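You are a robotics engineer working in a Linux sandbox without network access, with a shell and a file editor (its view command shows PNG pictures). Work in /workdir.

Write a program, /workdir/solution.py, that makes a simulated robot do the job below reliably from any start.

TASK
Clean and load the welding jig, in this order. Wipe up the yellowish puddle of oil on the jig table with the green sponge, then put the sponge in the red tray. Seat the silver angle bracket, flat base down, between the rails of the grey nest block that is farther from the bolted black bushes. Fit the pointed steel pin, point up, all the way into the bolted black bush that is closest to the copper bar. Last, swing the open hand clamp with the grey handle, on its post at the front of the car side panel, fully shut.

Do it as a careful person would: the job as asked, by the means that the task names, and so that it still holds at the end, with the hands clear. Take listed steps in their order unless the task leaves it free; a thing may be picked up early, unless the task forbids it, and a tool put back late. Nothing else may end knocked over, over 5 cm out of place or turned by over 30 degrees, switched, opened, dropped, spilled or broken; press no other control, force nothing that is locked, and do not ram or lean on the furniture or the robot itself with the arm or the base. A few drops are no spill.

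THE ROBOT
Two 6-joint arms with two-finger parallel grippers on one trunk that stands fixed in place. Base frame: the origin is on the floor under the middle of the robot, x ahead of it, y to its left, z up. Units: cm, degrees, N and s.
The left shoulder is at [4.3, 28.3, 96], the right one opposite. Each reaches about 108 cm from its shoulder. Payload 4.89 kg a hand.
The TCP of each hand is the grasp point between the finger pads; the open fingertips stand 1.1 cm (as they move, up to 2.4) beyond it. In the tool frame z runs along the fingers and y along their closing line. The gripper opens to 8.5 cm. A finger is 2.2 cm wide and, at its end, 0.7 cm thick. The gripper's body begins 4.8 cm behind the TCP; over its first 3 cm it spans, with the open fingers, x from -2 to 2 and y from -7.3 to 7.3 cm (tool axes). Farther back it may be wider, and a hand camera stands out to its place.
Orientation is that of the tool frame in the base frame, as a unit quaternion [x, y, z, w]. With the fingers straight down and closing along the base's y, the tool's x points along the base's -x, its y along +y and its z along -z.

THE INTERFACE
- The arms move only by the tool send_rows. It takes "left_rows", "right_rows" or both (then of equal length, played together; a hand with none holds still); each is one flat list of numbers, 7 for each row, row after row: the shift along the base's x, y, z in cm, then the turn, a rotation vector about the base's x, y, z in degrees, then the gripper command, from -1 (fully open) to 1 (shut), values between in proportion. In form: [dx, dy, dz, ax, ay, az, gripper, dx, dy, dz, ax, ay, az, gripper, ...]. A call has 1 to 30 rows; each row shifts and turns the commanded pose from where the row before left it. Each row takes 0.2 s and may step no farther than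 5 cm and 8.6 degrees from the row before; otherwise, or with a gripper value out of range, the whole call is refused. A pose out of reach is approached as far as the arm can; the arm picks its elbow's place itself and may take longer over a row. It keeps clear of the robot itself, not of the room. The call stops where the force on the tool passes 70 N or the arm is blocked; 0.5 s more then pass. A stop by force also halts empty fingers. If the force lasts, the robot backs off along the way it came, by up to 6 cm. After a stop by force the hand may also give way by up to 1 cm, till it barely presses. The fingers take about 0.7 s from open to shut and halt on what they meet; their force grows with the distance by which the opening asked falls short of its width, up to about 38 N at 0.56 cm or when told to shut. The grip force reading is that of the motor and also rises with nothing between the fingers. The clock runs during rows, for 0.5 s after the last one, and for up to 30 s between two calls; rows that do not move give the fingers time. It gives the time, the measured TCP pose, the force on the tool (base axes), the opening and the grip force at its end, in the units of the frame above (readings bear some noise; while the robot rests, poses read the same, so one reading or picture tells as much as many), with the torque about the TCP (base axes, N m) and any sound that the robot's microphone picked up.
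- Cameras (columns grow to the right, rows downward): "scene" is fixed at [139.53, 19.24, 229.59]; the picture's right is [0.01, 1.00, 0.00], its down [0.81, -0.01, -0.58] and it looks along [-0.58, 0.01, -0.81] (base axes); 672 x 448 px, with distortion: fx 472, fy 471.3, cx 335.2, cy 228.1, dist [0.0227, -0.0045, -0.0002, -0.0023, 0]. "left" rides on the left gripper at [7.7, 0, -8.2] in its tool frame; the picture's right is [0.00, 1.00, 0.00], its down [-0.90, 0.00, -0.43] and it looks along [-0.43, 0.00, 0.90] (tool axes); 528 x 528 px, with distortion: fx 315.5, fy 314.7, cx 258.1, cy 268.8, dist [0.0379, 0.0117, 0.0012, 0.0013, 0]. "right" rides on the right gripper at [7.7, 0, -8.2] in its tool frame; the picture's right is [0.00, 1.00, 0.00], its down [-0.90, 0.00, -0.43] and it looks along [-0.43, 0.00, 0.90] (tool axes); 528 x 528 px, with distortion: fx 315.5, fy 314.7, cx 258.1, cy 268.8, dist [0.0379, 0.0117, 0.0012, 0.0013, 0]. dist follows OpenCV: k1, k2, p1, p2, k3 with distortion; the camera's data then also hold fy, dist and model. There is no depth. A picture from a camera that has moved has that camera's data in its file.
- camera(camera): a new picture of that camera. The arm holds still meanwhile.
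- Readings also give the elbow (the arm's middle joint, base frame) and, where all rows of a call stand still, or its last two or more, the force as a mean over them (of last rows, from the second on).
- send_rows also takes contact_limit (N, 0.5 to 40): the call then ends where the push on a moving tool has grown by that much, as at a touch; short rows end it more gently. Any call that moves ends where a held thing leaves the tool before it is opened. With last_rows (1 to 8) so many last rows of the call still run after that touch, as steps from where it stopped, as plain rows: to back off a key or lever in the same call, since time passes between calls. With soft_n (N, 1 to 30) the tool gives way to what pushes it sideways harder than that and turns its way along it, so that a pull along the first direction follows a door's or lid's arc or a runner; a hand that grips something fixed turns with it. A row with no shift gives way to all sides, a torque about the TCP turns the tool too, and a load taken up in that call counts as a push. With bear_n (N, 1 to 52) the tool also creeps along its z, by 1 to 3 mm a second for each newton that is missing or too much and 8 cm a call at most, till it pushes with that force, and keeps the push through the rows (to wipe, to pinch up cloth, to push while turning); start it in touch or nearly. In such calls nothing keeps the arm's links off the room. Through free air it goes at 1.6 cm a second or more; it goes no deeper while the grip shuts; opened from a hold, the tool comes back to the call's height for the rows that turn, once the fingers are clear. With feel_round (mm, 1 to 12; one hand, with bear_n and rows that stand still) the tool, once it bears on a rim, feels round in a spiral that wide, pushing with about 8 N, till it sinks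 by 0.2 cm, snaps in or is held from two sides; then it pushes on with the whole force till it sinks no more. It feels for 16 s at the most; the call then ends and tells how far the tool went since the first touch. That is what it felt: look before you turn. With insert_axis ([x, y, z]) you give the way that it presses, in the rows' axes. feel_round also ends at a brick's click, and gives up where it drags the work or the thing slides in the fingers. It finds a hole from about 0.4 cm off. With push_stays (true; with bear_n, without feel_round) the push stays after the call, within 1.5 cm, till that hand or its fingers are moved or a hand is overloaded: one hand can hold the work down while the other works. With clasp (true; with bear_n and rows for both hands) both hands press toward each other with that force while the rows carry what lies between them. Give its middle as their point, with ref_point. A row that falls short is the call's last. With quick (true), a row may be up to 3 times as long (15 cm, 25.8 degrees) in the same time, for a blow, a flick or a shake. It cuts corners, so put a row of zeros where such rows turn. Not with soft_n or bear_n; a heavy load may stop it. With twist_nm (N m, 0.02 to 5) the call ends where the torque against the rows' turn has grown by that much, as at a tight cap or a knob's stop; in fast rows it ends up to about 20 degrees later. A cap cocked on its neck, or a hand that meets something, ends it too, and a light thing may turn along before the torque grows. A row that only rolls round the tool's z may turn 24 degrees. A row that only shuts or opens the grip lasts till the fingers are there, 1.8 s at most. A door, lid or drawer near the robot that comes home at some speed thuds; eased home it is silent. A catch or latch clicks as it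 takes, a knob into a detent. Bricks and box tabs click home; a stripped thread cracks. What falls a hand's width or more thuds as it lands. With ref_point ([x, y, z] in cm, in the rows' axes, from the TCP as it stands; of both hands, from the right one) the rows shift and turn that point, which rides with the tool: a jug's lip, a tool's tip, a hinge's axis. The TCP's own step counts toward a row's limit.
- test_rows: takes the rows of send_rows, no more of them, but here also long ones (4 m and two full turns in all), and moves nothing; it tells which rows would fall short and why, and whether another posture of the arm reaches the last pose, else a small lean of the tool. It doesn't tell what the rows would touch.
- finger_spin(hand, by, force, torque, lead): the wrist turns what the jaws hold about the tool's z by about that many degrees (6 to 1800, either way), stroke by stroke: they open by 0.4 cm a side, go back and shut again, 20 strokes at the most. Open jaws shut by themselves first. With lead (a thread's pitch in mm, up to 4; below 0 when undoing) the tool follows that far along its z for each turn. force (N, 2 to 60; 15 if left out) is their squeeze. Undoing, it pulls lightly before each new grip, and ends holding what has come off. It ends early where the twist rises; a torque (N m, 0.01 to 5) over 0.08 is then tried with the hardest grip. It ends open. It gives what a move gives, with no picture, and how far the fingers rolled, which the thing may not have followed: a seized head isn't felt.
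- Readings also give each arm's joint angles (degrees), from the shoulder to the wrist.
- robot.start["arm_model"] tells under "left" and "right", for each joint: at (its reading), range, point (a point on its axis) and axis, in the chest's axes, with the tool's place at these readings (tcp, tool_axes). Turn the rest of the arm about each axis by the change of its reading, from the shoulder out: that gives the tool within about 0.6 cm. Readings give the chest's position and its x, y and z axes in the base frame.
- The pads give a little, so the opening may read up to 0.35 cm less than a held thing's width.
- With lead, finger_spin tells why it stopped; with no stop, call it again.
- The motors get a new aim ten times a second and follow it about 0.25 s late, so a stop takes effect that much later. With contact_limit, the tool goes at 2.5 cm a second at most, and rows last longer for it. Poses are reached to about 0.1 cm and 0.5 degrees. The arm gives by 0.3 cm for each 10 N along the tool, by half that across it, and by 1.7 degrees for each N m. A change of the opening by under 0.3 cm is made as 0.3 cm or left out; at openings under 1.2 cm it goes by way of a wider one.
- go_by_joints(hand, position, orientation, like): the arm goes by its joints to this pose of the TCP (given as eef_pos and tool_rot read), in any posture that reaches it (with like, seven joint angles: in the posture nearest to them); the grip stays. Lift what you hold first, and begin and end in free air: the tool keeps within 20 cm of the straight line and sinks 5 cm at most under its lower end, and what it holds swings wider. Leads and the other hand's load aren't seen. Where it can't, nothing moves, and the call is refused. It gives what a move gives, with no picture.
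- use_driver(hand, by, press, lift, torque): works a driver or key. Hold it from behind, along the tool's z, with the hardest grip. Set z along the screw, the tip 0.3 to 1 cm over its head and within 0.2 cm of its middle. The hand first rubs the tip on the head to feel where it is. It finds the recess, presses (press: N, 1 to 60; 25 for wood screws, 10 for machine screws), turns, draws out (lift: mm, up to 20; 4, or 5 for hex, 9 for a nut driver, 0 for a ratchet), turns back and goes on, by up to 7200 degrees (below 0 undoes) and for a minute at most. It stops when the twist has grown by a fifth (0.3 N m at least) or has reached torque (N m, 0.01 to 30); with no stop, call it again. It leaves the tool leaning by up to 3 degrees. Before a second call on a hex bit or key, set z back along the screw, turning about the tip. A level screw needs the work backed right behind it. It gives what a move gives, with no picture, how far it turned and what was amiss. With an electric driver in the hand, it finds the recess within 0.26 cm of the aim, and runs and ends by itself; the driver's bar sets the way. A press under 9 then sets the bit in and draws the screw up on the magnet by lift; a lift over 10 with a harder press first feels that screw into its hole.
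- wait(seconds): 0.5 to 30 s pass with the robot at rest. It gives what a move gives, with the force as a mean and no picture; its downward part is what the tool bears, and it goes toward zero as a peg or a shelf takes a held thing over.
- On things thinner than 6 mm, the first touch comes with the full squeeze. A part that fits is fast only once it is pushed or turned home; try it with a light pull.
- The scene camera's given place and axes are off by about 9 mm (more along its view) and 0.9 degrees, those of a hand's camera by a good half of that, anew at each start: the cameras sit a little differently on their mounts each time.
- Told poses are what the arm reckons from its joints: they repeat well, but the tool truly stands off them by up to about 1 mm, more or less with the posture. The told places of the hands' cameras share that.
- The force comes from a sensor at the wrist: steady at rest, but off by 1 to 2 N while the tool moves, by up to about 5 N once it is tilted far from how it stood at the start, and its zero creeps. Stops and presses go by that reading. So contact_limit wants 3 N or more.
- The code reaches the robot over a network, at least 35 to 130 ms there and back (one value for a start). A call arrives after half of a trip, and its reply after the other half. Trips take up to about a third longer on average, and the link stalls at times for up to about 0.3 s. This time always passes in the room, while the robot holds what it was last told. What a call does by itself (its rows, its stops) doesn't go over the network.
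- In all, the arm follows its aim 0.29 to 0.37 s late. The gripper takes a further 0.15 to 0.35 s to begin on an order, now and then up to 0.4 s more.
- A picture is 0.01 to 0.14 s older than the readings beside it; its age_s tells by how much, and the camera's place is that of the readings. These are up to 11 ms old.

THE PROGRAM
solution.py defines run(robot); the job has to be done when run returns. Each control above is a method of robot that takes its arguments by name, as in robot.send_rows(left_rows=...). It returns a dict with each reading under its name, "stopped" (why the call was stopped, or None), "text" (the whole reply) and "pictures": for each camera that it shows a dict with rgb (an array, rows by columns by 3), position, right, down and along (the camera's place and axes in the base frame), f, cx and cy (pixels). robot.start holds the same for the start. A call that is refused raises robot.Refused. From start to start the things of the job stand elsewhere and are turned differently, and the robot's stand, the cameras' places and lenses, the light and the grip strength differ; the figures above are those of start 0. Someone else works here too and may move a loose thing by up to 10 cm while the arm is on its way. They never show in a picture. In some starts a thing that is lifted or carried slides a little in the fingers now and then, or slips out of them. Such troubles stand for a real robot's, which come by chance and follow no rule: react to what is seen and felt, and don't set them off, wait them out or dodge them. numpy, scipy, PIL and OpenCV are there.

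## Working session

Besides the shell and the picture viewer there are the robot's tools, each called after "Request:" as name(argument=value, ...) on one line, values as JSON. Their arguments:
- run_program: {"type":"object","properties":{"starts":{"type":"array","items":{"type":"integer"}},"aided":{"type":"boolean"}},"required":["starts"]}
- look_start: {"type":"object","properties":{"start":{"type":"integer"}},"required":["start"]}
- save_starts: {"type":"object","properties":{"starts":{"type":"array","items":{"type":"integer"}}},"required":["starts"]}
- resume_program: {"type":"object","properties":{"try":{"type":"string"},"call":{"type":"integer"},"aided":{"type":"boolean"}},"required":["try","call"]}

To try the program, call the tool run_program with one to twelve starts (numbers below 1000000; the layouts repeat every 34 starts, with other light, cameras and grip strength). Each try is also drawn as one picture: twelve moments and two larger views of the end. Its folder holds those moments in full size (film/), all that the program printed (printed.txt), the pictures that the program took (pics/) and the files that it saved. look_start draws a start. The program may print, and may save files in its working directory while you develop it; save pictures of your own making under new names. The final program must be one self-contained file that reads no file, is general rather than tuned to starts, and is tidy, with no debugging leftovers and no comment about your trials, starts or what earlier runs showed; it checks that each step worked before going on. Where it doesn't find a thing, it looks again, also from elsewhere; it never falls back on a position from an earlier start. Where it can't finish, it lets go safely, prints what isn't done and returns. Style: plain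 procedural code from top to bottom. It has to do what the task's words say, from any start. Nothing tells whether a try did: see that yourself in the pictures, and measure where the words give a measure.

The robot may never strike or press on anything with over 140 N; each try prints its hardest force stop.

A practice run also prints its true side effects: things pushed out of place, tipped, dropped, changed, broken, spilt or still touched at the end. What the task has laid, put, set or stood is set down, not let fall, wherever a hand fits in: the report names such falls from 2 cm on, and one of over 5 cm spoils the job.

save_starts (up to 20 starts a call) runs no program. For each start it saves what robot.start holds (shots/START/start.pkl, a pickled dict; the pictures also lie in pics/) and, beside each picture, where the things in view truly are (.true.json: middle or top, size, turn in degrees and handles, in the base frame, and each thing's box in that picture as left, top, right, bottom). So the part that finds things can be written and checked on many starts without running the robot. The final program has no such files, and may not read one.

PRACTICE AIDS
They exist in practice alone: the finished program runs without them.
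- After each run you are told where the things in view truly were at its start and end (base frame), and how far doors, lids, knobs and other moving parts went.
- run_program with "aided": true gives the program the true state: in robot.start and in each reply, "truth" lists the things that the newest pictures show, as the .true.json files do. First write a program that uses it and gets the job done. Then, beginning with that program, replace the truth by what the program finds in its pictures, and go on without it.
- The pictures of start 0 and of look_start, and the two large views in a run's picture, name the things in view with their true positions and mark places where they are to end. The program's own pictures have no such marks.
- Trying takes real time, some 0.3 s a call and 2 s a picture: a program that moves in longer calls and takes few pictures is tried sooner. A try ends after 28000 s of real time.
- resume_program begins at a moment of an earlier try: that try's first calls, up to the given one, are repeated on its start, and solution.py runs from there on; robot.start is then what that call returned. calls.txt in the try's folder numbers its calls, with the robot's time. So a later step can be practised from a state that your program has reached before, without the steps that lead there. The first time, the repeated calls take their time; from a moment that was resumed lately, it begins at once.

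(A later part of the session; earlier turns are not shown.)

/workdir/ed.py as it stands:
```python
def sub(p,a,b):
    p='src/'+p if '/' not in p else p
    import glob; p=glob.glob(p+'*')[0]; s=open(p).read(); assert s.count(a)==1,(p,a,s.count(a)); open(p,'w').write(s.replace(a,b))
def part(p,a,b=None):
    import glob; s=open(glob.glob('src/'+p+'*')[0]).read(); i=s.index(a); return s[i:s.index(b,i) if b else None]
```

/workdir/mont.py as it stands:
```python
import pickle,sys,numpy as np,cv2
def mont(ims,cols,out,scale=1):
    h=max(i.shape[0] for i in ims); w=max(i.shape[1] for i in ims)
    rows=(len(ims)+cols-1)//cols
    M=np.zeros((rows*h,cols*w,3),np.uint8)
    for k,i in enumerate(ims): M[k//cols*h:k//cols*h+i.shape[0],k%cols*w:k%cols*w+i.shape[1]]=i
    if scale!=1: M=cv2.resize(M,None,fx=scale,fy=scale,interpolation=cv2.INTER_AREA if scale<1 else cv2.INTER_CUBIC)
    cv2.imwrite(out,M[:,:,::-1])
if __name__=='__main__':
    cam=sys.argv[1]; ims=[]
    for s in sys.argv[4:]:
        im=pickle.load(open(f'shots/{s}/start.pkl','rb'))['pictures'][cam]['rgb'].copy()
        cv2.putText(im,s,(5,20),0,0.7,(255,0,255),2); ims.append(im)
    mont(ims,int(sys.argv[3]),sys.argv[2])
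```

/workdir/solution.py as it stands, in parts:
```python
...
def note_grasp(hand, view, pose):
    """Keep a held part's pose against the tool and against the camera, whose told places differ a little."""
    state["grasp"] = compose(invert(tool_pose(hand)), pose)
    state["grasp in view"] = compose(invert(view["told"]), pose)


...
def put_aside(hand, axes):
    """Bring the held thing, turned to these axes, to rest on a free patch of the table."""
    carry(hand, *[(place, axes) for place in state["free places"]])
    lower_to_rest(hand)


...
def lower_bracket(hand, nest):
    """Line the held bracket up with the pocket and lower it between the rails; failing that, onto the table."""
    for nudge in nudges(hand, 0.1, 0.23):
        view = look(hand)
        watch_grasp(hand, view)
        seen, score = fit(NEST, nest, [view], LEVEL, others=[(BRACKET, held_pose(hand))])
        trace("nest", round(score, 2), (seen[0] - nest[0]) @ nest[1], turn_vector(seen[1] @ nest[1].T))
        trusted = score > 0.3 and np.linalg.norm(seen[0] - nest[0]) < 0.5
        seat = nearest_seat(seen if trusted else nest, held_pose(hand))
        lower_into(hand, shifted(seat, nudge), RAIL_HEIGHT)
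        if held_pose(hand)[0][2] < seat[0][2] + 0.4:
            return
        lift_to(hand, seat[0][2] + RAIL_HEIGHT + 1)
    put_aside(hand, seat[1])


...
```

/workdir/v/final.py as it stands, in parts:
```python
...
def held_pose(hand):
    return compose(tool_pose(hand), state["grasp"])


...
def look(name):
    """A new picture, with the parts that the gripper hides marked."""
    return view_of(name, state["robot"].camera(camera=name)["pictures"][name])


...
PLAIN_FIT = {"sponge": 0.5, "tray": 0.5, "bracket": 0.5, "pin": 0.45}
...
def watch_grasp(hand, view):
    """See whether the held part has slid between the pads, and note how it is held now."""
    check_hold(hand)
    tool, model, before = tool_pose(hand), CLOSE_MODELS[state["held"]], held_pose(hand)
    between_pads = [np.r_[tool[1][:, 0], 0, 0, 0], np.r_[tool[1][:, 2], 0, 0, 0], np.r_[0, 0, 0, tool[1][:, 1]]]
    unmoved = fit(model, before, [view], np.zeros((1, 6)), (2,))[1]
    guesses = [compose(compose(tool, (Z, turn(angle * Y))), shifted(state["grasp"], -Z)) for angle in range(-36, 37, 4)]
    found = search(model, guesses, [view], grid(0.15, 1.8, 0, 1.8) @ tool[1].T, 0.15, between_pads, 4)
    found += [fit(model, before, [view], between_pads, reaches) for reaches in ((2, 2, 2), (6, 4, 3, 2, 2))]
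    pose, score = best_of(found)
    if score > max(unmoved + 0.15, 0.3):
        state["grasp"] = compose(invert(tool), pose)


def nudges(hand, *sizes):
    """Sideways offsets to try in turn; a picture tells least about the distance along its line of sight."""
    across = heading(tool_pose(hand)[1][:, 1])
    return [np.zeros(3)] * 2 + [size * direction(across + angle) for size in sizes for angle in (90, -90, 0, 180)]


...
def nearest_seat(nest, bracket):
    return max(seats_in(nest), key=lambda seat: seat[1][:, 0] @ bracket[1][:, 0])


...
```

View /workdir/v/a.png

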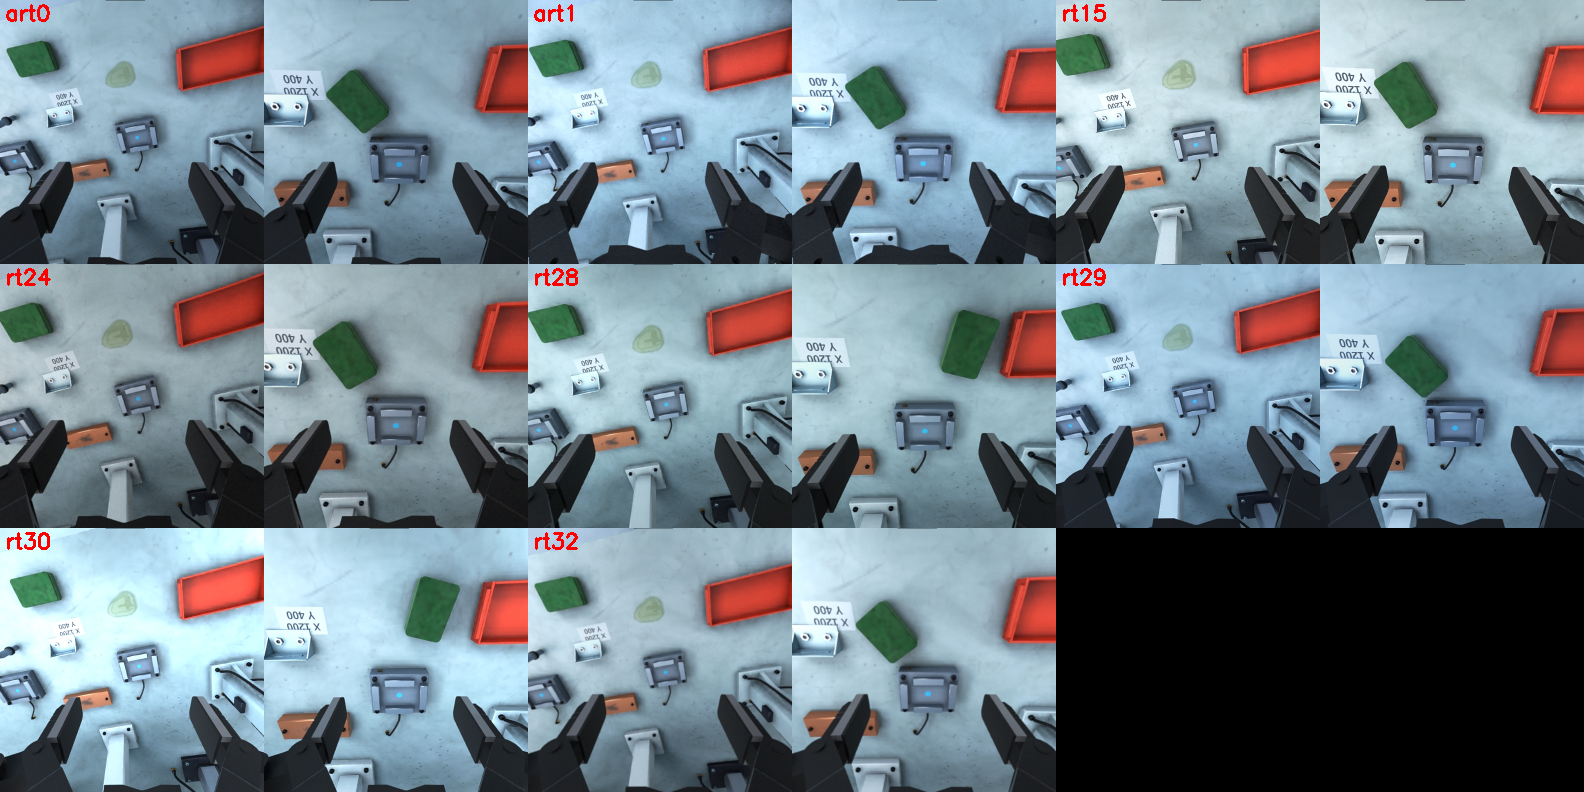

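```bash
cd /workdir && grep -n -E "FAULT|way bracket|gripped|in hand|nest |down bracket|seated|recognise|still|locate" runs/044_start32/out.txt | cut -c1-190 | awk '/way bracket/{n=0} {n++; if(n<14 || $0 ~ /FAULT|recog|seated|locate/) print}' | sed -n 8,90p
```

```text
13:[31] still sponge [ 0.11 -0.04  0.  ] 0.81
15:[36] still sponge [-0.03  0.06  0.  ] 0.78
16:[44] FAULT move sponge [64.17 -9.2  70.88] [ 69.44 -14.89  70.88]
17:[51] still sponge [-0.57 -0.34  0.  ] 0.06
18:[55] locate sponge [63.7  -9.67 70.88] 0.0
19:[58] recognise sponge poses_by_colour 158 0.7 [ 69.37 -15.2   72.58] 0
23:[71] FAULT drop sponge [67.47 -5.96 75.55]
24:[79] locate sponge [67.98 -7.84 70.88] 0.4
25:[82] recognise sponge poses_by_colour 170 0.72 [67.33 -6.24 72.58] 0
30:[107] recognise tray poses_by_colour 900 0.61 [39.48 29.73 72.38] 0
31:[110] locate sponge [64.23 10.18 70.9 ] 0.62
38:[130] recognise tray poses_by_colour 1031 0.63 [39.45 29.68 72.38] 0
40:[133] locate bracket [74.96  1.44 70.88] 0.57
41:[134] way bracket True lean 15.0 15.0 yaw 44.92 44.93 8.0 36.98
42:[137] still bracket [-0.14 -0.06  0.  ] 0.56
44:[141] still bracket [0.01 0.   0.  ] 0.61
45:[143] gripped [ 0.03  0.02 -0.06] 0.65
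46:[146] FAULT drop bracket [69.13 20.09 76.07]
48:[157] seated 0.3 [ 0.32 -0.56 -1.09] 6.37
49:[160] locate bracket [70.01 17.83 70.88] 0.13
50:[163] recognise bracket poses_askew 263 0.59 [69.29 20.29 76.38] 6
51:[163] recognise bracket poses_askew 269 0.62 [69.15 20.12 76.54] 9
52:[164] way bracket True lean 23.87 15.0 yaw 48.62 44.93 8.0 36.78
53:[167] still bracket [-0.01  0.    0.  ] 0.51
55:[172] still bracket [0.14 0.11 0.  ] 0.34
56:[174] gripped [-0.37 -0.03  0.31] 0.35
58:[178] in hand bracket 0.35 0.44 [ 0.11 -0.    0.1 ] [ 0.   10.92  0.  ]
59:[178] nest 0.61 [-0.01 -0.05 -0.07] [0.   0.   0.29]
61:[183] down bracket 1.36
63:[185] in hand bracket 0.34 0.43 [ 0.12 -0.    0.08] [-0.   10.83  0.  ]
64:[185] nest 0.6 [ 0.01 -0.04 -0.05] [0.   0.   0.25]
66:[197] down bracket 1.34
68:[199] in hand bracket 0.35 0.44 [0.12 0.   0.09] [-0.   10.75 -0.  ]
69:[199] nest 0.63 [-0.   -0.06 -0.07] [0.   0.   0.24]
71:[204] down bracket 1.38
167:[370] FAULT drop bracket [67.56 22.27 76.29]
169:[381] seated 0.26 [0.28 0.45 0.35] 8.53
170:[384] locate bracket [69.   21.38 70.88] 0.28
171:[387] recognise bracket poses_askew 274 0.6 [68.24 23.09 76.4 ] 18
172:[387] recognise bracket poses_askew 298 0.63 [68.16 23.23 76.3 ] 18
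173:[388] way bracket True lean 13.51 30.0 yaw 48.69 44.93 8.0 32.83
174:[391] still bracket [ 0.09 -0.02  0.  ] 0.52
176:[396] still bracket [-0.05 -0.01  0.  ] 0.32
177:[398] gripped [-0.01  0.08  0.07] 0.34
179:[402] in hand bracket 0.38 0.43 [-0.13  0.    0.02] [ 0.   -5.15  0.  ]
180:[402] nest 0.44 [-0.01 -0.09 -0.11] [0.   0.   0.31]
182:[408] down bracket 1.37
184:[410] in hand bracket 0.24 0.42 [-0.09  0.   -0.07] [ 0.   -0.95  0.  ]
185:[410] nest 0.44 [-0.02 -0.07 -0.1 ] [0.  0.  0.2]
187:[417] down bracket 1.23
189:[419] in hand bracket 0.23 0.34 [ 0.31  0.   -0.79] [-0.    3.05 -0.  ]
190:[419] nest 0.45 [-0.01 -0.06 -0.08] [0.   0.   0.26]
192:[423] down bracket 0.68
289:[582] locate bracket [64.26 -9.73 70.9 ] 0.57
290:[583] way bracket True lean 15.41 15.0 yaw 41.36 44.93 8.0 37.09
291:[586] still bracket [-0.09 -0.09  0.  ] 0.53
293:[590] still bracket [-0.08 -0.03  0.  ] 0.53
294:[592] gripped [ 0.1  -0.02 -0.09] 0.66
297:[601] locate bracket [65.78  0.04 70.88] 0.19
298:[604] recognise bracket poses_standing 317 0.56 [65.15 -1.19 72.68] 0
299:[604] recognise bracket poses_standing 343 0.58 [65.2  -1.12 72.68] 0
300:[605] way bracket True lean 15.0 15.0 yaw 61.6 44.93 8.0 37.11
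301:[608] still bracket [-0.06 -0.02  0.  ] 0.63
303:[612] still bracket [-0.02 -0.05  0.  ] 0.62
304:[614] gripped [ 0.07  0.   -0.09] 0.72
306:[618] in hand bracket 0.64 0.65 [0.   0.   0.01] [-0.    0.48 -0.  ]
307:[618] nest 0.55 [-0.02 -0.06 -0.06] [0.   0.   0.26]
309:[628] down bracket -0.01
311:[637] seated 0.64 [-0.06 -0.13 -0.11] 1.5
312:[640] locate pin [83.38 -9.93 70.88] 0.59
314:[644] still pin [0.13 0.   0.  ] 0.83
316:[648] still pin [0.   0.01 0.  ] 0.82
317:[650] gripped [-0.    0.07  0.  ] 0.79
320:[658] locate pin [ 84.5  -11.84  70.88] 0.0
321:[661] recognise pin poses_fallen 74 0.53 [ 81.67 -12.01  72.1 ] 97
327:[673] FAULT drop pin [90.15 -9.37 77.33]
329:[681] locate pin [ 85.56 -13.35  70.88] 0.0
330:[684] recognise pin poses_fallen 45 0.46 [ 90.09 -16.07  72.1 ] 97
```

```bash
cd /workdir; ls runs/044_start32/pics | wc -l; cat lg.sh; cat dev/*rec* 2>/dev/null | head -80; ls dev
```

```text
252
#!/bin/bash
# lg.sh run start : compact log
grep -v -E "calibration|bush \[|spot clamp|patches|lined up|^\[2[0-9]\] recognise|clamp|swing|swung|heard: click|stops so far" runs/$1_start$2/out.txt | sed 's/  */ /g; s/; the commanded pose.*//; s/stopped in row/row/; s/array//g' | cut -c1-140

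import pickle as _pk, time as _tm, traceback as _tb
np.set_printoptions(precision=2,suppress=True,linewidth=170)
_run=run; _out=[]
def trace(*w): _out.append('[%d] '%(len(state['robot'].log)-1)+' '.join(str(np.round(x,2)) if isinstance(x,(float,np.floating)) else str(x) for x in w))
class _Rec:
    def __init__(s,robot): s._r=robot; s.start=robot.start; s.Refused=robot.Refused; s.log=[('start',{},s._strip(robot.start))]; s.tr={}
    def _strip(s,r): return {**r,'pictures':{k:{a:b for a,b in p.items() if a!='rgb'} for k,p in r.get('pictures',{}).items()}} if isinstance(r,dict) else r
    def __getattr__(s,n):
        def f(**k):
            r=getattr(s._r,n)(**k); s.log.append((n,k,s._strip(r)))
            if n!='test_rows' and r.get('stopped') and 'as much as was asked' not in r['stopped'] and 'it sank' not in r['stopped']: trace('STOP:',r['stopped'])
            for l in r.get('text','').splitlines():
                if n!='test_rows' and not l.startswith(('left_','right_','chest','clock','right joints','left joints','taken','stopped')): trace('TEXT:',l)
                if n=='test_rows' and 'short' in l: trace('test:',l[:130])
            for t in r.get('truth',[]):
                if 'centre' in t and 'clamp' not in t['name']:
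                    c=np.array(t['centre']); o=s.tr.get(t['name'])
                    if o is not None and np.linalg.norm(c-o)>.5 and not (state.get('held') and state['held'] in t['name']): trace('TRUTH moved',t['name'],o,c,t.get('yaw'),t.get('tilt'))
                    s.tr[t['name']]=c
                    if n=='camera' and not state.get('held') and ('gusset' in t['name'] or 'locating' in t['name']) and (s.tr.get('c'+t['name']) is None or np.linalg.norm(c-s.tr['c'+t['name']])>.3): s.tr['c'+t['name']]=c; trace('TRUTH seen',t['name'],c,t.get('yaw'),t.get('tilt'))
                    if n=='camera' and state.get('held') and state['held'] in t['name']:
                        h=k['camera']; P=held_pose(h); T=tool_pose(h)
                        trace('   truth held',(c-middle_of(MODELS[state['held']],P))@T[1],'yaw',t.get('yaw'),'tilt',t.get('tilt'),'est yaw',round(heading(P[1][:,0]),1),'tilt',round(angle_between(P[1][:,2],Z),1))
            return r
        return f
def run(robot):
    r=_Rec(robot); t=_tm.process_time(); end='ok'
    try: _run(r)
    except Exception as e: _out.append(_tb.format_exc()); end='EXC '+repr(e)
    _pk.dump(r.log,open('log.pkl','wb')); open('out.txt','w').write('\n'.join(_out)+'\n')
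    _pk.dump({k:v for k,v in state.items() if k not in('robot','readings','fixed','room')}|{'fixedposes':[p for m,p in state['fixed']]},open('state.pkl','wb'))
    print(end,'cpu',round(_tm.process_time()-t),'MB',__import__('resource').getrusage(0).ru_maxrss//1024)
brkloop.py
droploop.py
e1.py
e2.py
e3.py
exp.py
fault.py
rec.py
resume.py
x1.py
x2.py
xlib.py
```

```bash
cd /workdir && python3 - <<'E'
from ed import *
sub('60','''    """See whether the held part has slid between the pads, and note how it is held now."""''','''    """See whether the held part has slid between the pads, and note how it is held now; returns how plain that is."""''')
sub('60','''    if score > max(unmoved + 0.15, 0.3):
        note_grasp(hand, view, pose)
''','''    if score > max(unmoved + 0.15, 0.3):
        note_grasp(hand, view, pose)
        return score
    return unmoved
''')
sub('75','''    for nudge in nudges(hand, 0.1, 0.23):
        view = look(hand)
        watch_grasp(hand, view)
        seen, score''','''    for count, nudge in enumerate(nudges(hand, 0.1, 0.23)):
        view = look(hand)
        if watch_grasp(hand, view) < PLAIN_FIT["bracket"] and count > 5:
            break
        seen, score''')
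sub('75','''    put_aside(hand, seat[1])
''','''    put_aside(hand, nearest_seat(nest, held_pose(hand))[1])
''')
E
cat final.py; python3 final.py; wc -l solution.py; grep -n -i -E "trace|debug|start [0-9]|trial|earlier|TODO" solution.py
```

```text
# build the deliverable: concatenated sources without the trace calls; report unused names
import glob,re,ast,sys,collections
s=''.join(open(f).read() for f in sorted(glob.glob('src/*.py')))
s=s.replace('def trace(*words):\n    pass\n\n\n','')
s='\n'.join(l for l in s.split('\n') if not re.match(r'\s*trace\(',l))
assert 'trace' not in s
tree=ast.parse(s); open(sys.argv[1] if len(sys.argv)>1 else 'solution.py','w').write(s)
loads=collections.Counter(n.id for n in ast.walk(tree) if isinstance(n,ast.Name) and isinstance(n.ctx,ast.Load))
import builtins
top=set(dir(builtins))
for n in tree.body:
    names=[n.name] if isinstance(n,(ast.FunctionDef,ast.ClassDef)) else [a.asname or a.name for a in n.names] if isinstance(n,(ast.Import,ast.ImportFrom)) else [m.id for m in ast.walk(n) if isinstance(m,ast.Name) and isinstance(m.ctx,ast.Store)]
    top|=set(names)
    for x in names:
        if not loads[x] and x!='run': print('unused global',x)
for f in tree.body:
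    if isinstance(f,ast.FunctionDef):
        st={m.id for m in ast.walk(f) if isinstance(m,ast.Name) and isinstance(m.ctx,ast.Store)}|{m.arg for m in ast.walk(f) if isinstance(m,ast.arg)}|{m.name for m in ast.walk(f) if isinstance(m,(ast.FunctionDef,ast.ExceptHandler)) and m is not f and m.name}
        ld={m.id for m in ast.walk(f) if isinstance(m,ast.Name) and isinstance(m.ctx,ast.Load)}
        if st-ld-{'_'}: print('unused in',f.name,st-ld-{'_'})
        if ld-st-top: print('UNDEFINED in',f.name,ld-st-top)
print('lines',s.count('\n'),'long',[(i+1,len(l)) for i,l in enumerate(s.split('\n')) if len(l)>120])
lines 1958 long []
1958 solution.py
```

Request:
run_program(starts=[6800,6801,6805,6811,6815,6819,6824,6826,6828,6829,6830,6832])

```text
start 6800: the program ran to its end; ended at 232 s after 172 calls; force stops 0; side effects: none; picture: runs/045_start6800/film.png
truly, at the start (base frame, cm): scouring sponge middle [53.7, -5.6, 72.6]; shim tray middle [29.0, 33.2, 72.5], turned -45.0 degrees; gusset bracket middle [64.3, 5.0, 72.8], turned -45.0 degrees; left bracket nest top [57.3, 27.6, 74.0], turned -45.0 degrees; locating pin middle [72.8, -6.3, 75.0], turned -45.0 degrees; left pin bush top [95.5, -13.4, 71.0], turned -45.0 degrees; front middle hand clamp middle [45.2, 55.2, 125.0], turned to 75.0 degrees (shut 0.0, open 75.0)
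truly, at the end (base frame, cm): scouring sponge middle [28.9, 33.1, 73.0]; shim tray middle [29.0, 33.2, 72.5], turned -45.0 degrees; gusset bracket middle [57.3, 27.6, 75.8], turned -45.0 degrees; left bracket nest top [57.3, 27.6, 74.0], turned -45.0 degrees; locating pin middle [95.4, -13.4, 75.0], turned -44.0 degrees; left pin bush top [95.5, -13.4, 71.0], turned -45.0 degrees; front middle hand clamp middle [50.4, 60.3, 119.5], turned to -0.0 degrees (shut 0.0, open 75.0)
truly, parts that move: front middle hand clamp turns from 0 (shut) to 75 (open) degrees: 75 at the start, -0 to 75 on the way, -0 at the end; front left hand clamp turns from 0 (shut) to 75 (open) degrees: -0 at the start, -0 to -0 on the way, -0 at the end
The job is done.

start 6801: the program ran to its end; ended at 221 s after 159 calls; force stops 0; side effects: none; picture: runs/045_start6801/film.png
truly, at the start (base frame, cm): scouring sponge middle [53.7, -12.7, 72.6]; shim tray middle [29.0, 26.2, 72.5], turned -45.0 degrees; gusset bracket middle [64.3, -2.1, 72.8], turned -45.0 degrees; left bracket nest top [57.3, 20.5, 74.0], turned -45.0 degrees; locating pin middle [72.8, -13.4, 75.0], turned -45.0 degrees; left pin bush top [95.5, -20.5, 71.0], turned -45.0 degrees; front middle hand clamp middle [45.2, 48.1, 125.0], turned to 75.0 degrees (shut 0.0, open 75.0)
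truly, at the end (base frame, cm): scouring sponge middle [29.2, 26.1, 73.0]; shim tray middle [29.0, 26.2, 72.5], turned -45.0 degrees; gusset bracket middle [57.4, 20.5, 75.8], turned -45.0 degrees; left bracket nest top [57.3, 20.5, 74.0], turned -45.0 degrees; locating pin middle [95.4, -20.5, 75.0], turned -45.0 degrees; left pin bush top [95.5, -20.5, 71.0], turned -45.0 degrees; front middle hand clamp middle [50.4, 53.2, 119.5], turned to -0.0 degrees (shut 0.0, open 75.0)
truly, parts that move: front middle hand clamp turns from 0 (shut) to 75 (open) degrees: 75 at the start, -0 to 75 on the way, -0 at the end; front left hand clamp turns from 0 (shut) to 75 (open) degrees: -0 at the start, -0 to -0 on the way, -0 at the end
The job is done.

start 6805: the program ran to its end; ended at 222 s after 167 calls; force stops 0; side effects: none; picture: runs/045_start6805/film.png
truly, at the start (base frame, cm): scouring sponge middle [53.7, -12.7, 72.6]; shim tray middle [29.0, 26.2, 72.5], turned -45.0 degrees; gusset bracket middle [64.3, -2.1, 72.8], turned -45.0 degrees; left bracket nest top [57.3, 20.5, 74.0], turned -45.0 degrees; locating pin middle [72.8, -13.4, 75.0], turned -45.0 degrees; left pin bush top [95.5, -20.5, 71.0], turned -45.0 degrees; front middle hand clamp middle [45.2, 48.1, 125.0], turned to 75.0 degrees (shut 0.0, open 75.0)
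truly, at the end (base frame, cm): scouring sponge middle [29.2, 26.0, 73.0]; shim tray middle [29.0, 26.2, 72.5], turned -45.0 degrees; gusset bracket middle [57.3, 20.5, 75.8], turned -45.0 degrees; left bracket nest top [57.3, 20.5, 74.0], turned -45.0 degrees; locating pin middle [95.5, -20.5, 75.0], turned -45.0 degrees; left pin bush top [95.5, -20.5, 71.0], turned -45.0 degrees; front middle hand clamp middle [50.4, 53.2, 119.5], turned to -0.0 degrees (shut 0.0, open 75.0)
truly, parts that move: front middle hand clamp turns from 0 (shut) to 75 (open) degrees: 75 at the start, -0 to 75 on the way, -0 at the end; front left hand clamp turns from 0 (shut) to 75 (open) degrees: -0 at the start, -0 to -0 on the way, -0 at the end
The job is done.

start 6811: the program ran to its end; ended at 208 s after 161 calls; force stops 0; side effects: none; picture: runs/045_start6811/film.png
truly, at the start (base frame, cm): scouring sponge middle [53.7, -12.7, 72.6]; shim tray middle [29.0, 26.2, 72.5], turned -45.0 degrees; gusset bracket middle [64.3, -2.1, 72.8], turned -45.0 degrees; left bracket nest top [57.3, 20.5, 74.0], turned -45.0 degrees; locating pin middle [72.8, -13.4, 75.0], turned -45.0 degrees; left pin bush top [95.5, -20.5, 71.0], turned -45.0 degrees; front middle hand clamp middle [45.2, 48.1, 125.0], turned to 75.0 degrees (shut 0.0, open 75.0)
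truly, at the end (base frame, cm): scouring sponge middle [29.0, 26.1, 73.0]; shim tray middle [29.0, 26.2, 72.5], turned -45.0 degrees; gusset bracket middle [57.3, 20.5, 75.8], turned -45.0 degrees; left bracket nest top [57.3, 20.5, 74.0], turned -45.0 degrees; locating pin middle [95.5, -20.5, 75.0], turned -45.0 degrees; left pin bush top [95.5, -20.5, 71.0], turned -45.0 degrees; front middle hand clamp middle [50.4, 53.2, 119.5], turned to -0.0 degrees (shut 0.0, open 75.0)
truly, parts that move: front middle hand clamp turns from 0 (shut) to 75 (open) degrees: 75 at the start, -0 to 75 on the way, -0 at the end; front left hand clamp turns from 0 (shut) to 75 (open) degrees: -0 at the start, -0 to -0 on the way, -0 at the end
The job is done.

start 6815: the program ran to its end; ended at 221 s after 169 calls; force stops 0; side effects: none; picture: runs/045_start6815/film.png
truly, at the start (base frame, cm): scouring sponge middle [57.3, -9.2, 72.6]; shim tray middle [32.5, 29.7, 72.5], turned -45.0 degrees; gusset bracket middle [67.9, 1.4, 72.8], turned -45.0 degrees; left bracket nest top [60.8, 24.1, 74.0], turned -45.0 degrees; locating pin middle [76.4, -9.9, 75.0], turned -45.0 degrees; left pin bush top [99.0, -16.9, 71.0], turned -45.0 degrees; front middle hand clamp middle [48.8, 51.6, 125.0], turned to 75.0 degrees (shut 0.0, open 75.0)
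truly, at the end (base frame, cm): scouring sponge middle [32.7, 29.8, 73.0]; shim tray middle [32.5, 29.7, 72.5], turned -45.0 degrees; gusset bracket middle [60.9, 24.1, 75.8], turned -45.0 degrees; left bracket nest top [60.8, 24.1, 74.0], turned -45.0 degrees; locating pin middle [99.0, -16.9, 75.0], turned -45.0 degrees; left pin bush top [99.0, -16.9, 71.0], turned -45.0 degrees; front middle hand clamp middle [53.9, 56.8, 119.5], turned to -0.0 degrees (shut 0.0, open 75.0)
truly, parts that move: front middle hand clamp turns from 0 (shut) to 75 (open) degrees: 75 at the start, -0 to 75 on the way, -0 at the end; front left hand clamp turns from 0 (shut) to 75 (open) degrees: -0 at the start, -0 to -0 on the way, -0 at the end
The job is done.

start 6819: the program ran to its end; ended at 233 s after 159 calls; force stops 0; side effects: none; picture: runs/045_start6819/film.png
truly, at the start (base frame, cm): scouring sponge middle [53.7, -12.7, 72.6]; shim tray middle [29.0, 26.2, 72.5], turned -45.0 degrees; gusset bracket middle [64.3, -2.1, 72.8], turned -45.0 degrees; left bracket nest top [57.3, 20.5, 74.0], turned -45.0 degrees; locating pin middle [72.8, -13.4, 75.0], turned -45.0 degrees; left pin bush top [95.5, -20.5, 71.0], turned -45.0 degrees; front middle hand clamp middle [45.2, 48.1, 125.0], turned to 75.0 degrees (shut 0.0, open 75.0)
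truly, at the end (base frame, cm): scouring sponge middle [29.0, 26.1, 73.0]; shim tray middle [29.0, 26.2, 72.5], turned -45.0 degrees; gusset bracket middle [57.3, 20.5, 75.8], turned -45.0 degrees; left bracket nest top [57.3, 20.5, 74.0], turned -45.0 degrees; locating pin middle [95.5, -20.4, 75.0], turned -45.0 degrees; left pin bush top [95.5, -20.5, 71.0], turned -45.0 degrees; front middle hand clamp middle [50.4, 53.2, 119.5], turned to -0.0 degrees (shut 0.0, open 75.0)
truly, parts that move: front middle hand clamp turns from 0 (shut) to 75 (open) degrees: 75 at the start, -0 to 75 on the way, -0 at the end; front left hand clamp turns from 0 (shut) to 75 (open) degrees: -0 at the start, -0 to -0 on the way, -0 at the end
The job is done.

start 6824: the program ran to its end; ended at 227 s after 171 calls; force stops 0; side effects: none; picture: runs/045_start6824/film.png
truly, at the start (base frame, cm): scouring sponge middle [57.3, -2.1, 72.6]; shim tray middle [32.5, 36.8, 72.5], turned -45.0 degrees; gusset bracket middle [67.9, 8.5, 72.8], turned -45.0 degrees; left bracket nest top [60.8, 31.1, 74.0], turned -45.0 degrees; locating pin middle [76.4, -2.8, 75.0], turned -45.0 degrees; left pin bush top [99.0, -9.9, 71.0], turned -45.0 degrees; front middle hand clamp middle [48.8, 58.7, 125.0], turned to 75.0 degrees (shut 0.0, open 75.0)
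truly, at the end (base frame, cm): scouring sponge middle [32.9, 36.8, 73.0]; shim tray middle [32.5, 36.8, 72.5], turned -45.0 degrees; gusset bracket middle [60.9, 31.1, 75.8], turned -45.0 degrees; left bracket nest top [60.8, 31.1, 74.0], turned -45.0 degrees; locating pin middle [98.9, -9.8, 75.0], turned -46.0 degrees; left pin bush top [99.0, -9.9, 71.0], turned -45.0 degrees; front middle hand clamp middle [53.9, 63.8, 119.5], turned to -0.0 degrees (shut 0.0, open 75.0)
truly, parts that move: front middle hand clamp turns from 0 (shut) to 75 (open) degrees: 75 at the start, -0 to 75 on the way, -0 at the end; front left hand clamp turns from 0 (shut) to 75 (open) degrees: -0 at the start, -0 to -0 on the way, -0 at the end
The job is done.

start 6826: the program ran to its end; ended at 256 s after 200 calls; force stops 0; side effects: none; picture: runs/045_start6826/film.png
truly, at the start (base frame, cm): scouring sponge middle [53.7, -5.7, 72.6]; shim tray middle [29.0, 33.2, 72.5], turned -45.0 degrees; gusset bracket middle [64.3, 4.9, 72.8], turned -45.0 degrees; left bracket nest top [57.3, 27.6, 74.0], turned -45.0 degrees; locating pin middle [72.8, -6.4, 75.0], turned -45.0 degrees; left pin bush top [95.5, -13.4, 71.0], turned -45.0 degrees; front middle hand clamp middle [45.2, 55.1, 125.0], turned to 75.0 degrees (shut 0.0, open 75.0)
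truly, at the end (base frame, cm): scouring sponge middle [28.9, 33.1, 73.0]; shim tray middle [29.0, 33.2, 72.5], turned -45.0 degrees; gusset bracket middle [57.3, 27.6, 75.8], turned -45.0 degrees; left bracket nest top [57.3, 27.6, 74.0], turned -45.0 degrees; locating pin middle [95.5, -13.4, 75.0], turned -45.0 degrees; left pin bush top [95.5, -13.4, 71.0], turned -45.0 degrees; front middle hand clamp middle [50.4, 60.3, 119.5], turned to -0.0 degrees (shut 0.0, open 75.0)
truly, parts that move: front middle hand clamp turns from 0 (shut) to 75 (open) degrees: 75 at the start, -0 to 75 on the way, -0 at the end; front left hand clamp turns from 0 (shut) to 75 (open) degrees: -0 at the start, -0 to -0 on the way, -0 at the end
The job is done.

start 6828: the program ran to its end; ended at 258 s after 182 calls; force stops 0; side effects: none; picture: runs/045_start6828/film.png
truly, at the start (base frame, cm): scouring sponge middle [34.0, -57.0, 72.6]; shim tray middle [44.0, -12.0, 72.5], turned -90.0 degrees; gusset bracket middle [49.0, -57.0, 72.8], turned -90.0 degrees; left bracket nest top [60.0, -36.0, 74.0], turned -90.0 degrees; locating pin middle [47.0, -71.0, 75.0], turned -90.0 degrees; left pin bush top [58.0, -92.0, 71.0], turned -90.0 degrees; front middle hand clamp middle [71.0, -8.0, 125.0], turned to 75.0 degrees (shut 0.0, open 75.0); front left hand clamp middle [78.4, 29.7, 119.4], turned to -0.0 degrees (shut 0.0, open 75.0)
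truly, at the end (base frame, cm): scouring sponge middle [44.1, -12.1, 73.0]; shim tray middle [44.0, -12.0, 72.5], turned -90.0 degrees; gusset bracket middle [60.1, -36.0, 75.8], turned -90.0 degrees; left bracket nest top [60.0, -36.0, 74.0], turned -90.0 degrees; locating pin middle [58.1, -92.0, 75.0], turned -89.0 degrees; left pin bush top [58.0, -92.0, 71.0], turned -90.0 degrees; front middle hand clamp middle [78.3, -8.0, 119.5], turned to -0.0 degrees (shut 0.0, open 75.0); front left hand clamp middle [78.4, 29.7, 119.4], turned to -0.0 degrees (shut 0.0, open 75.0)
truly, parts that move: front middle hand clamp turns from 0 (shut) to 75 (open) degrees: 75 at the start, -0 to 75 on the way, -0 at the end; front left hand clamp turns from 0 (shut) to 75 (open) degrees: -0 at the start, -0 to -0 on the way, -0 at the end
The job is done.

start 6829: the program ran to its end; ended at 226 s after 170 calls; force stops 0; side effects: none; picture: runs/045_start6829/film.png
truly, at the start (base frame, cm): scouring sponge middle [60.8, -5.7, 72.6]; shim tray middle [36.1, 33.2, 72.5], turned -45.0 degrees; gusset bracket middle [71.4, 4.9, 72.8], turned -45.0 degrees; left bracket nest top [64.3, 27.6, 74.0], turned -45.0 degrees; locating pin middle [79.9, -6.4, 75.0], turned -45.0 degrees; left pin bush top [102.5, -13.4, 71.0], turned -45.0 degrees; front middle hand clamp middle [52.3, 55.1, 125.0], turned to 75.0 degrees (shut 0.0, open 75.0)
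truly, at the end (base frame, cm): scouring sponge middle [36.2, 33.3, 73.0]; shim tray middle [36.1, 33.2, 72.5], turned -45.0 degrees; gusset bracket middle [64.3, 27.6, 75.8], turned -45.0 degrees; left bracket nest top [64.3, 27.6, 74.0], turned -45.0 degrees; locating pin middle [102.6, -13.4, 75.0], turned -75.0 degrees; left pin bush top [102.5, -13.4, 71.0], turned -45.0 degrees; front middle hand clamp middle [57.5, 60.3, 119.5], turned to -0.0 degrees (shut 0.0, open 75.0)
truly, parts that move: front middle hand clamp turns from 0 (shut) to 75 (open) degrees: 75 at the start, -0 to 75 on the way, -0 at the end; front left hand clamp turns from 0 (shut) to 75 (open) degrees: -0 at the start, -0 to -0 on the way, -0 at the end
The job is done.

start 6830: the program ran to its end; ended at 32 s after 34 calls; force stops 0; side effects: pad was laid on the spill, not wiped over it; picture: runs/045_start6830/film.png
truly, at the start (base frame, cm): scouring sponge middle [34.0, -57.0, 72.6]; shim tray middle [44.0, -12.0, 72.5], turned -90.0 degrees; gusset bracket middle [49.0, -57.0, 72.8], turned -90.0 degrees; left bracket nest top [60.0, -36.0, 74.0], turned -90.0 degrees; locating pin middle [47.0, -71.0, 75.0], turned -90.0 degrees; left pin bush top [58.0, -92.0, 71.0], turned -90.0 degrees; front middle hand clamp middle [71.0, -8.0, 125.0], turned to 75.0 degrees (shut 0.0, open 75.0); front left hand clamp middle [78.4, 29.7, 119.4], turned to -0.0 degrees (shut 0.0, open 75.0)
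truly, at the end (base frame, cm): scouring sponge middle [34.0, -57.0, 72.6]; shim tray middle [44.0, -12.0, 72.5], turned -90.0 degrees; gusset bracket middle [49.0, -57.0, 72.8], turned -90.0 degrees; left bracket nest top [60.0, -36.0, 74.0], turned -90.0 degrees; left pin bush top [58.0, -92.0, 71.0], turned -90.0 degrees; front middle hand clamp middle [71.0, -8.0, 125.0], turned to 75.0 degrees (shut 0.0, open 75.0); front left hand clamp middle [78.4, 29.7, 119.4], turned to -0.0 degrees (shut 0.0, open 75.0)
truly, parts that move: front middle hand clamp turns from 0 (shut) to 75 (open) degrees: 75 at the start, 75 to 75 on the way, 75 at the end; front left hand clamp turns from 0 (shut) to 75 (open) degrees: -0 at the start, -0 to -0 on the way, -0 at the end
Trying again: the two nest blocks were not found.
Stopped: the two nest blocks were not found. Not done: wipe up the oil, put the sponge in the tray, seat the bracket, fit the pin, shut the clamp.

start 6832: the program ran to its end; ended at 268 s after 164 calls; force stops 0; side effects: none; picture: runs/045_start6832/film.png
truly, at the start (base frame, cm): scouring sponge middle [64.4, -9.2, 72.6]; shim tray middle [39.6, 29.7, 72.5], turned -45.0 degrees; gusset bracket middle [75.0, 1.4, 72.8], turned -45.0 degrees; left bracket nest top [67.9, 24.1, 74.0], turned -45.0 degrees; locating pin middle [83.4, -9.9, 75.0], turned -45.0 degrees; left pin bush top [106.1, -16.9, 71.0], turned -45.0 degrees; front middle hand clamp middle [55.8, 51.6, 125.0], turned to 75.0 degrees (shut 0.0, open 75.0)
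truly, at the end (base frame, cm): scouring sponge middle [39.8, 29.6, 73.0]; shim tray middle [39.6, 29.7, 72.5], turned -45.0 degrees; gusset bracket middle [67.9, 24.1, 75.8], turned -45.0 degrees; left bracket nest top [67.9, 24.1, 74.0], turned -45.0 degrees; locating pin middle [106.0, -16.9, 75.0], turned 14.0 degrees; left pin bush top [106.1, -16.9, 71.0], turned -45.0 degrees; front middle hand clamp middle [61.0, 56.8, 119.5], turned to -0.0 degrees (shut 0.0, open 75.0)
truly, parts that move: front middle hand clamp turns from 0 (shut) to 75 (open) degrees: 75 at the start, -0 to 75 on the way, -0 at the end; front left hand clamp turns from 0 (shut) to 75 (open) degrees: -0 at the start, -0 to -0 on the way, -0 at the end
The job is done.
```

```bash
cd /workdir && ls runs/045_start6830 runs/045_start6830/pics; cat runs/045_start6830/calls.txt | cut -c1-150; cat dv.py dvv.py vw.py; python3 - <<'E'
import glob,cv2,numpy as np
fs=sorted(glob.glob('runs/045_start6830/pics/*right.png'))
ims=[cv2.imread(f) for f in fs[:8]]
for f,i in zip(fs,ims): cv2.putText(i,f[-13:-4],(5,20),0,.6,(0,0,255),2)
while len(ims)<8: ims.append(ims[0]*0)
cv2.imwrite('v/a.png',np.vstack([np.hstack(ims[:4]),np.hstack(ims[4:8])]))
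E
```

```text
runs/045_start6830:
calls.txt
film
film.png
pics
printed.txt
solution.py

runs/045_start6830/pics:
000_left.json
000_left.png
000_right.json
000_right.png
000_scene.json
000_scene.png
003_right.json
003_right.png
007_right.json
007_right.png
010_right.json
010_right.png
013_right.json
013_right.png
017_right.json
017_right.png
022_right.json
022_right.png
026_right.json
026_right.png
029_right.json
029_right.png
032_right.json
032_right.png
036_right.json
036_right.png
1 0.2 s test_rows
2 2.7 s send_rows
3 2.8 s camera
4 2.9 s test_rows
5 5.2 s send_rows
6 5.3 s camera
7 5.4 s test_rows
8 7.1 s send_rows
9 7.2 s camera
10 7.3 s test_rows
11 9.9 s send_rows
12 10.0 s camera
13 10.1 s test_rows
14 14.3 s send_rows
15 14.3 s camera
16 15.4 s send_rows
17 16.3 s send_rows
18 16.4 s test_rows
19 18.3 s send_rows
20 18.4 s camera
21 18.5 s test_rows
22 20.8 s send_rows
23 20.9 s camera
24 21.1 s test_rows
25 22.8 s send_rows
26 22.9 s camera
27 23.0 s test_rows
28 25.5 s send_rows
29 25.6 s camera
30 25.8 s test_rows
31 29.9 s send_rows
32 30.0 s camera
33 31.0 s send_rows
34 31.9 s send_rows
# offline helpers
import pickle,glob,sys,time,json
from mont import mont
def use(*names):
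    g=sys._getframe(1).f_globals
    for n in names:
        for f in glob.glob(f'/workdir/src/{n}*.py'): exec(compile(open(f).read(),f,'exec'),g); exec(compile(open(f).read(),f,'exec'),globals()) if False else None
np.set_printoptions(precision=2,suppress=True,linewidth=170)
state['mounts']={k:np.zeros(6) for k in('left','right','scene')}; state['held']=None
def tool_of(view):
    a=np.radians(25.5); C=np.array([[0,1,0],[-np.cos(a),0,-np.sin(a)],[-np.sin(a),0,np.cos(a)]]).T
    R=view['told'][1]@C.T; return view['told'][0]-R@CAMERA_ON_TOOL,R
def oldviews(d,openings={}):
    out=[]
    for i,f in enumerate(sorted(glob.glob(f'{d}/snap*.pkl'))):
        r=pickle.load(open(f,'rb')); v=make_view(r['cam'],r['pictures'][r['cam']]); v['truth']=r.get('truth')
        if r['cam']!='scene': cover_gripper(v,tool_of(v),openings.get(i,8.53))
        out.append(v)
    return out
def show(view,items,centre,half,size=500,txt='',mask=True):
    u,v=project(view,centre); k=size/(2*half)
    M=np.array([[k,0,size/2-k*u],[0,k,size/2-k*v]]); rgb=255*(view['rgb']/255)**.75
    if mask: rgb=rgb+(view['clear']==0)[...,None]*np.array([35,0,0])
    im=cv2.warpAffine(np.clip(rgb,0,255).astype(np.uint8),M,(size,size),flags=cv2.INTER_CUBIC)
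    for model,pose in items:
        _,px,_,_=outline(model,pose,view)
        for q in px@M[:,:2].T+M[:,2]: cv2.circle(im,(int(q[0]*16),int(q[1]*16)),14,(255,0,0),-1,cv2.LINE_AA,4)
    cv2.putText(im,txt,(5,20),0,0.6,(255,0,255),2); return im
def runviews(d,only=None):
    log=pickle.load(open(f'{d}/log.pkl','rb')); out=[]; rd={}; state['arms']={'left':0,'right':0}; state['readings']=rd
    files=sorted(glob.glob(f'{d}/pics/*.png')); files=[f for f in files if not f.split('/')[-1].startswith('000')]; k=0
    for i,(n,kw,r) in enumerate(log):
        if n=='test_rows': continue
        rd.update(r)
        for c,p in r['pictures'].items():
            if i==0: f=f'{d}/pics/000_{c}.png'
            else: f=files[k]; k+=1; assert f.endswith(c+'.png')
            if only is not None and i not in only: continue
            v=view_of(c,dict(p,rgb=cv2.imread(f)[:,:,::-1])); v['truth']={t['name']:t for t in r.get('truth',[])}; v['call']=i; v['file']=f
            if c!='scene': v['tool']=tool_pose(c); v['opening']=opening(c)
            out.append(v)
    return out
from dv import *
use('00','10','11','2','30'); exec(open('dvv.py').read())
V=runviews(sys.argv[1]); sel=eval(sys.argv[2]); sc=float(sys.argv[4]) if len(sys.argv)>4 else .6
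ims=[]
for i in sel:
    if i<len(V):
        im=cv2.resize(V[i]['rgb'].astype(np.uint8),(528,528)); cv2.putText(im,f"{i} c{V[i]['call']}",(5,30),0,1,(255,0,255),2); ims.append(im)
mont(ims,int(sys.argv[3]),sys.argv[5] if len(sys.argv)>5 else 'v/a.png',sc); print(len(V))
```

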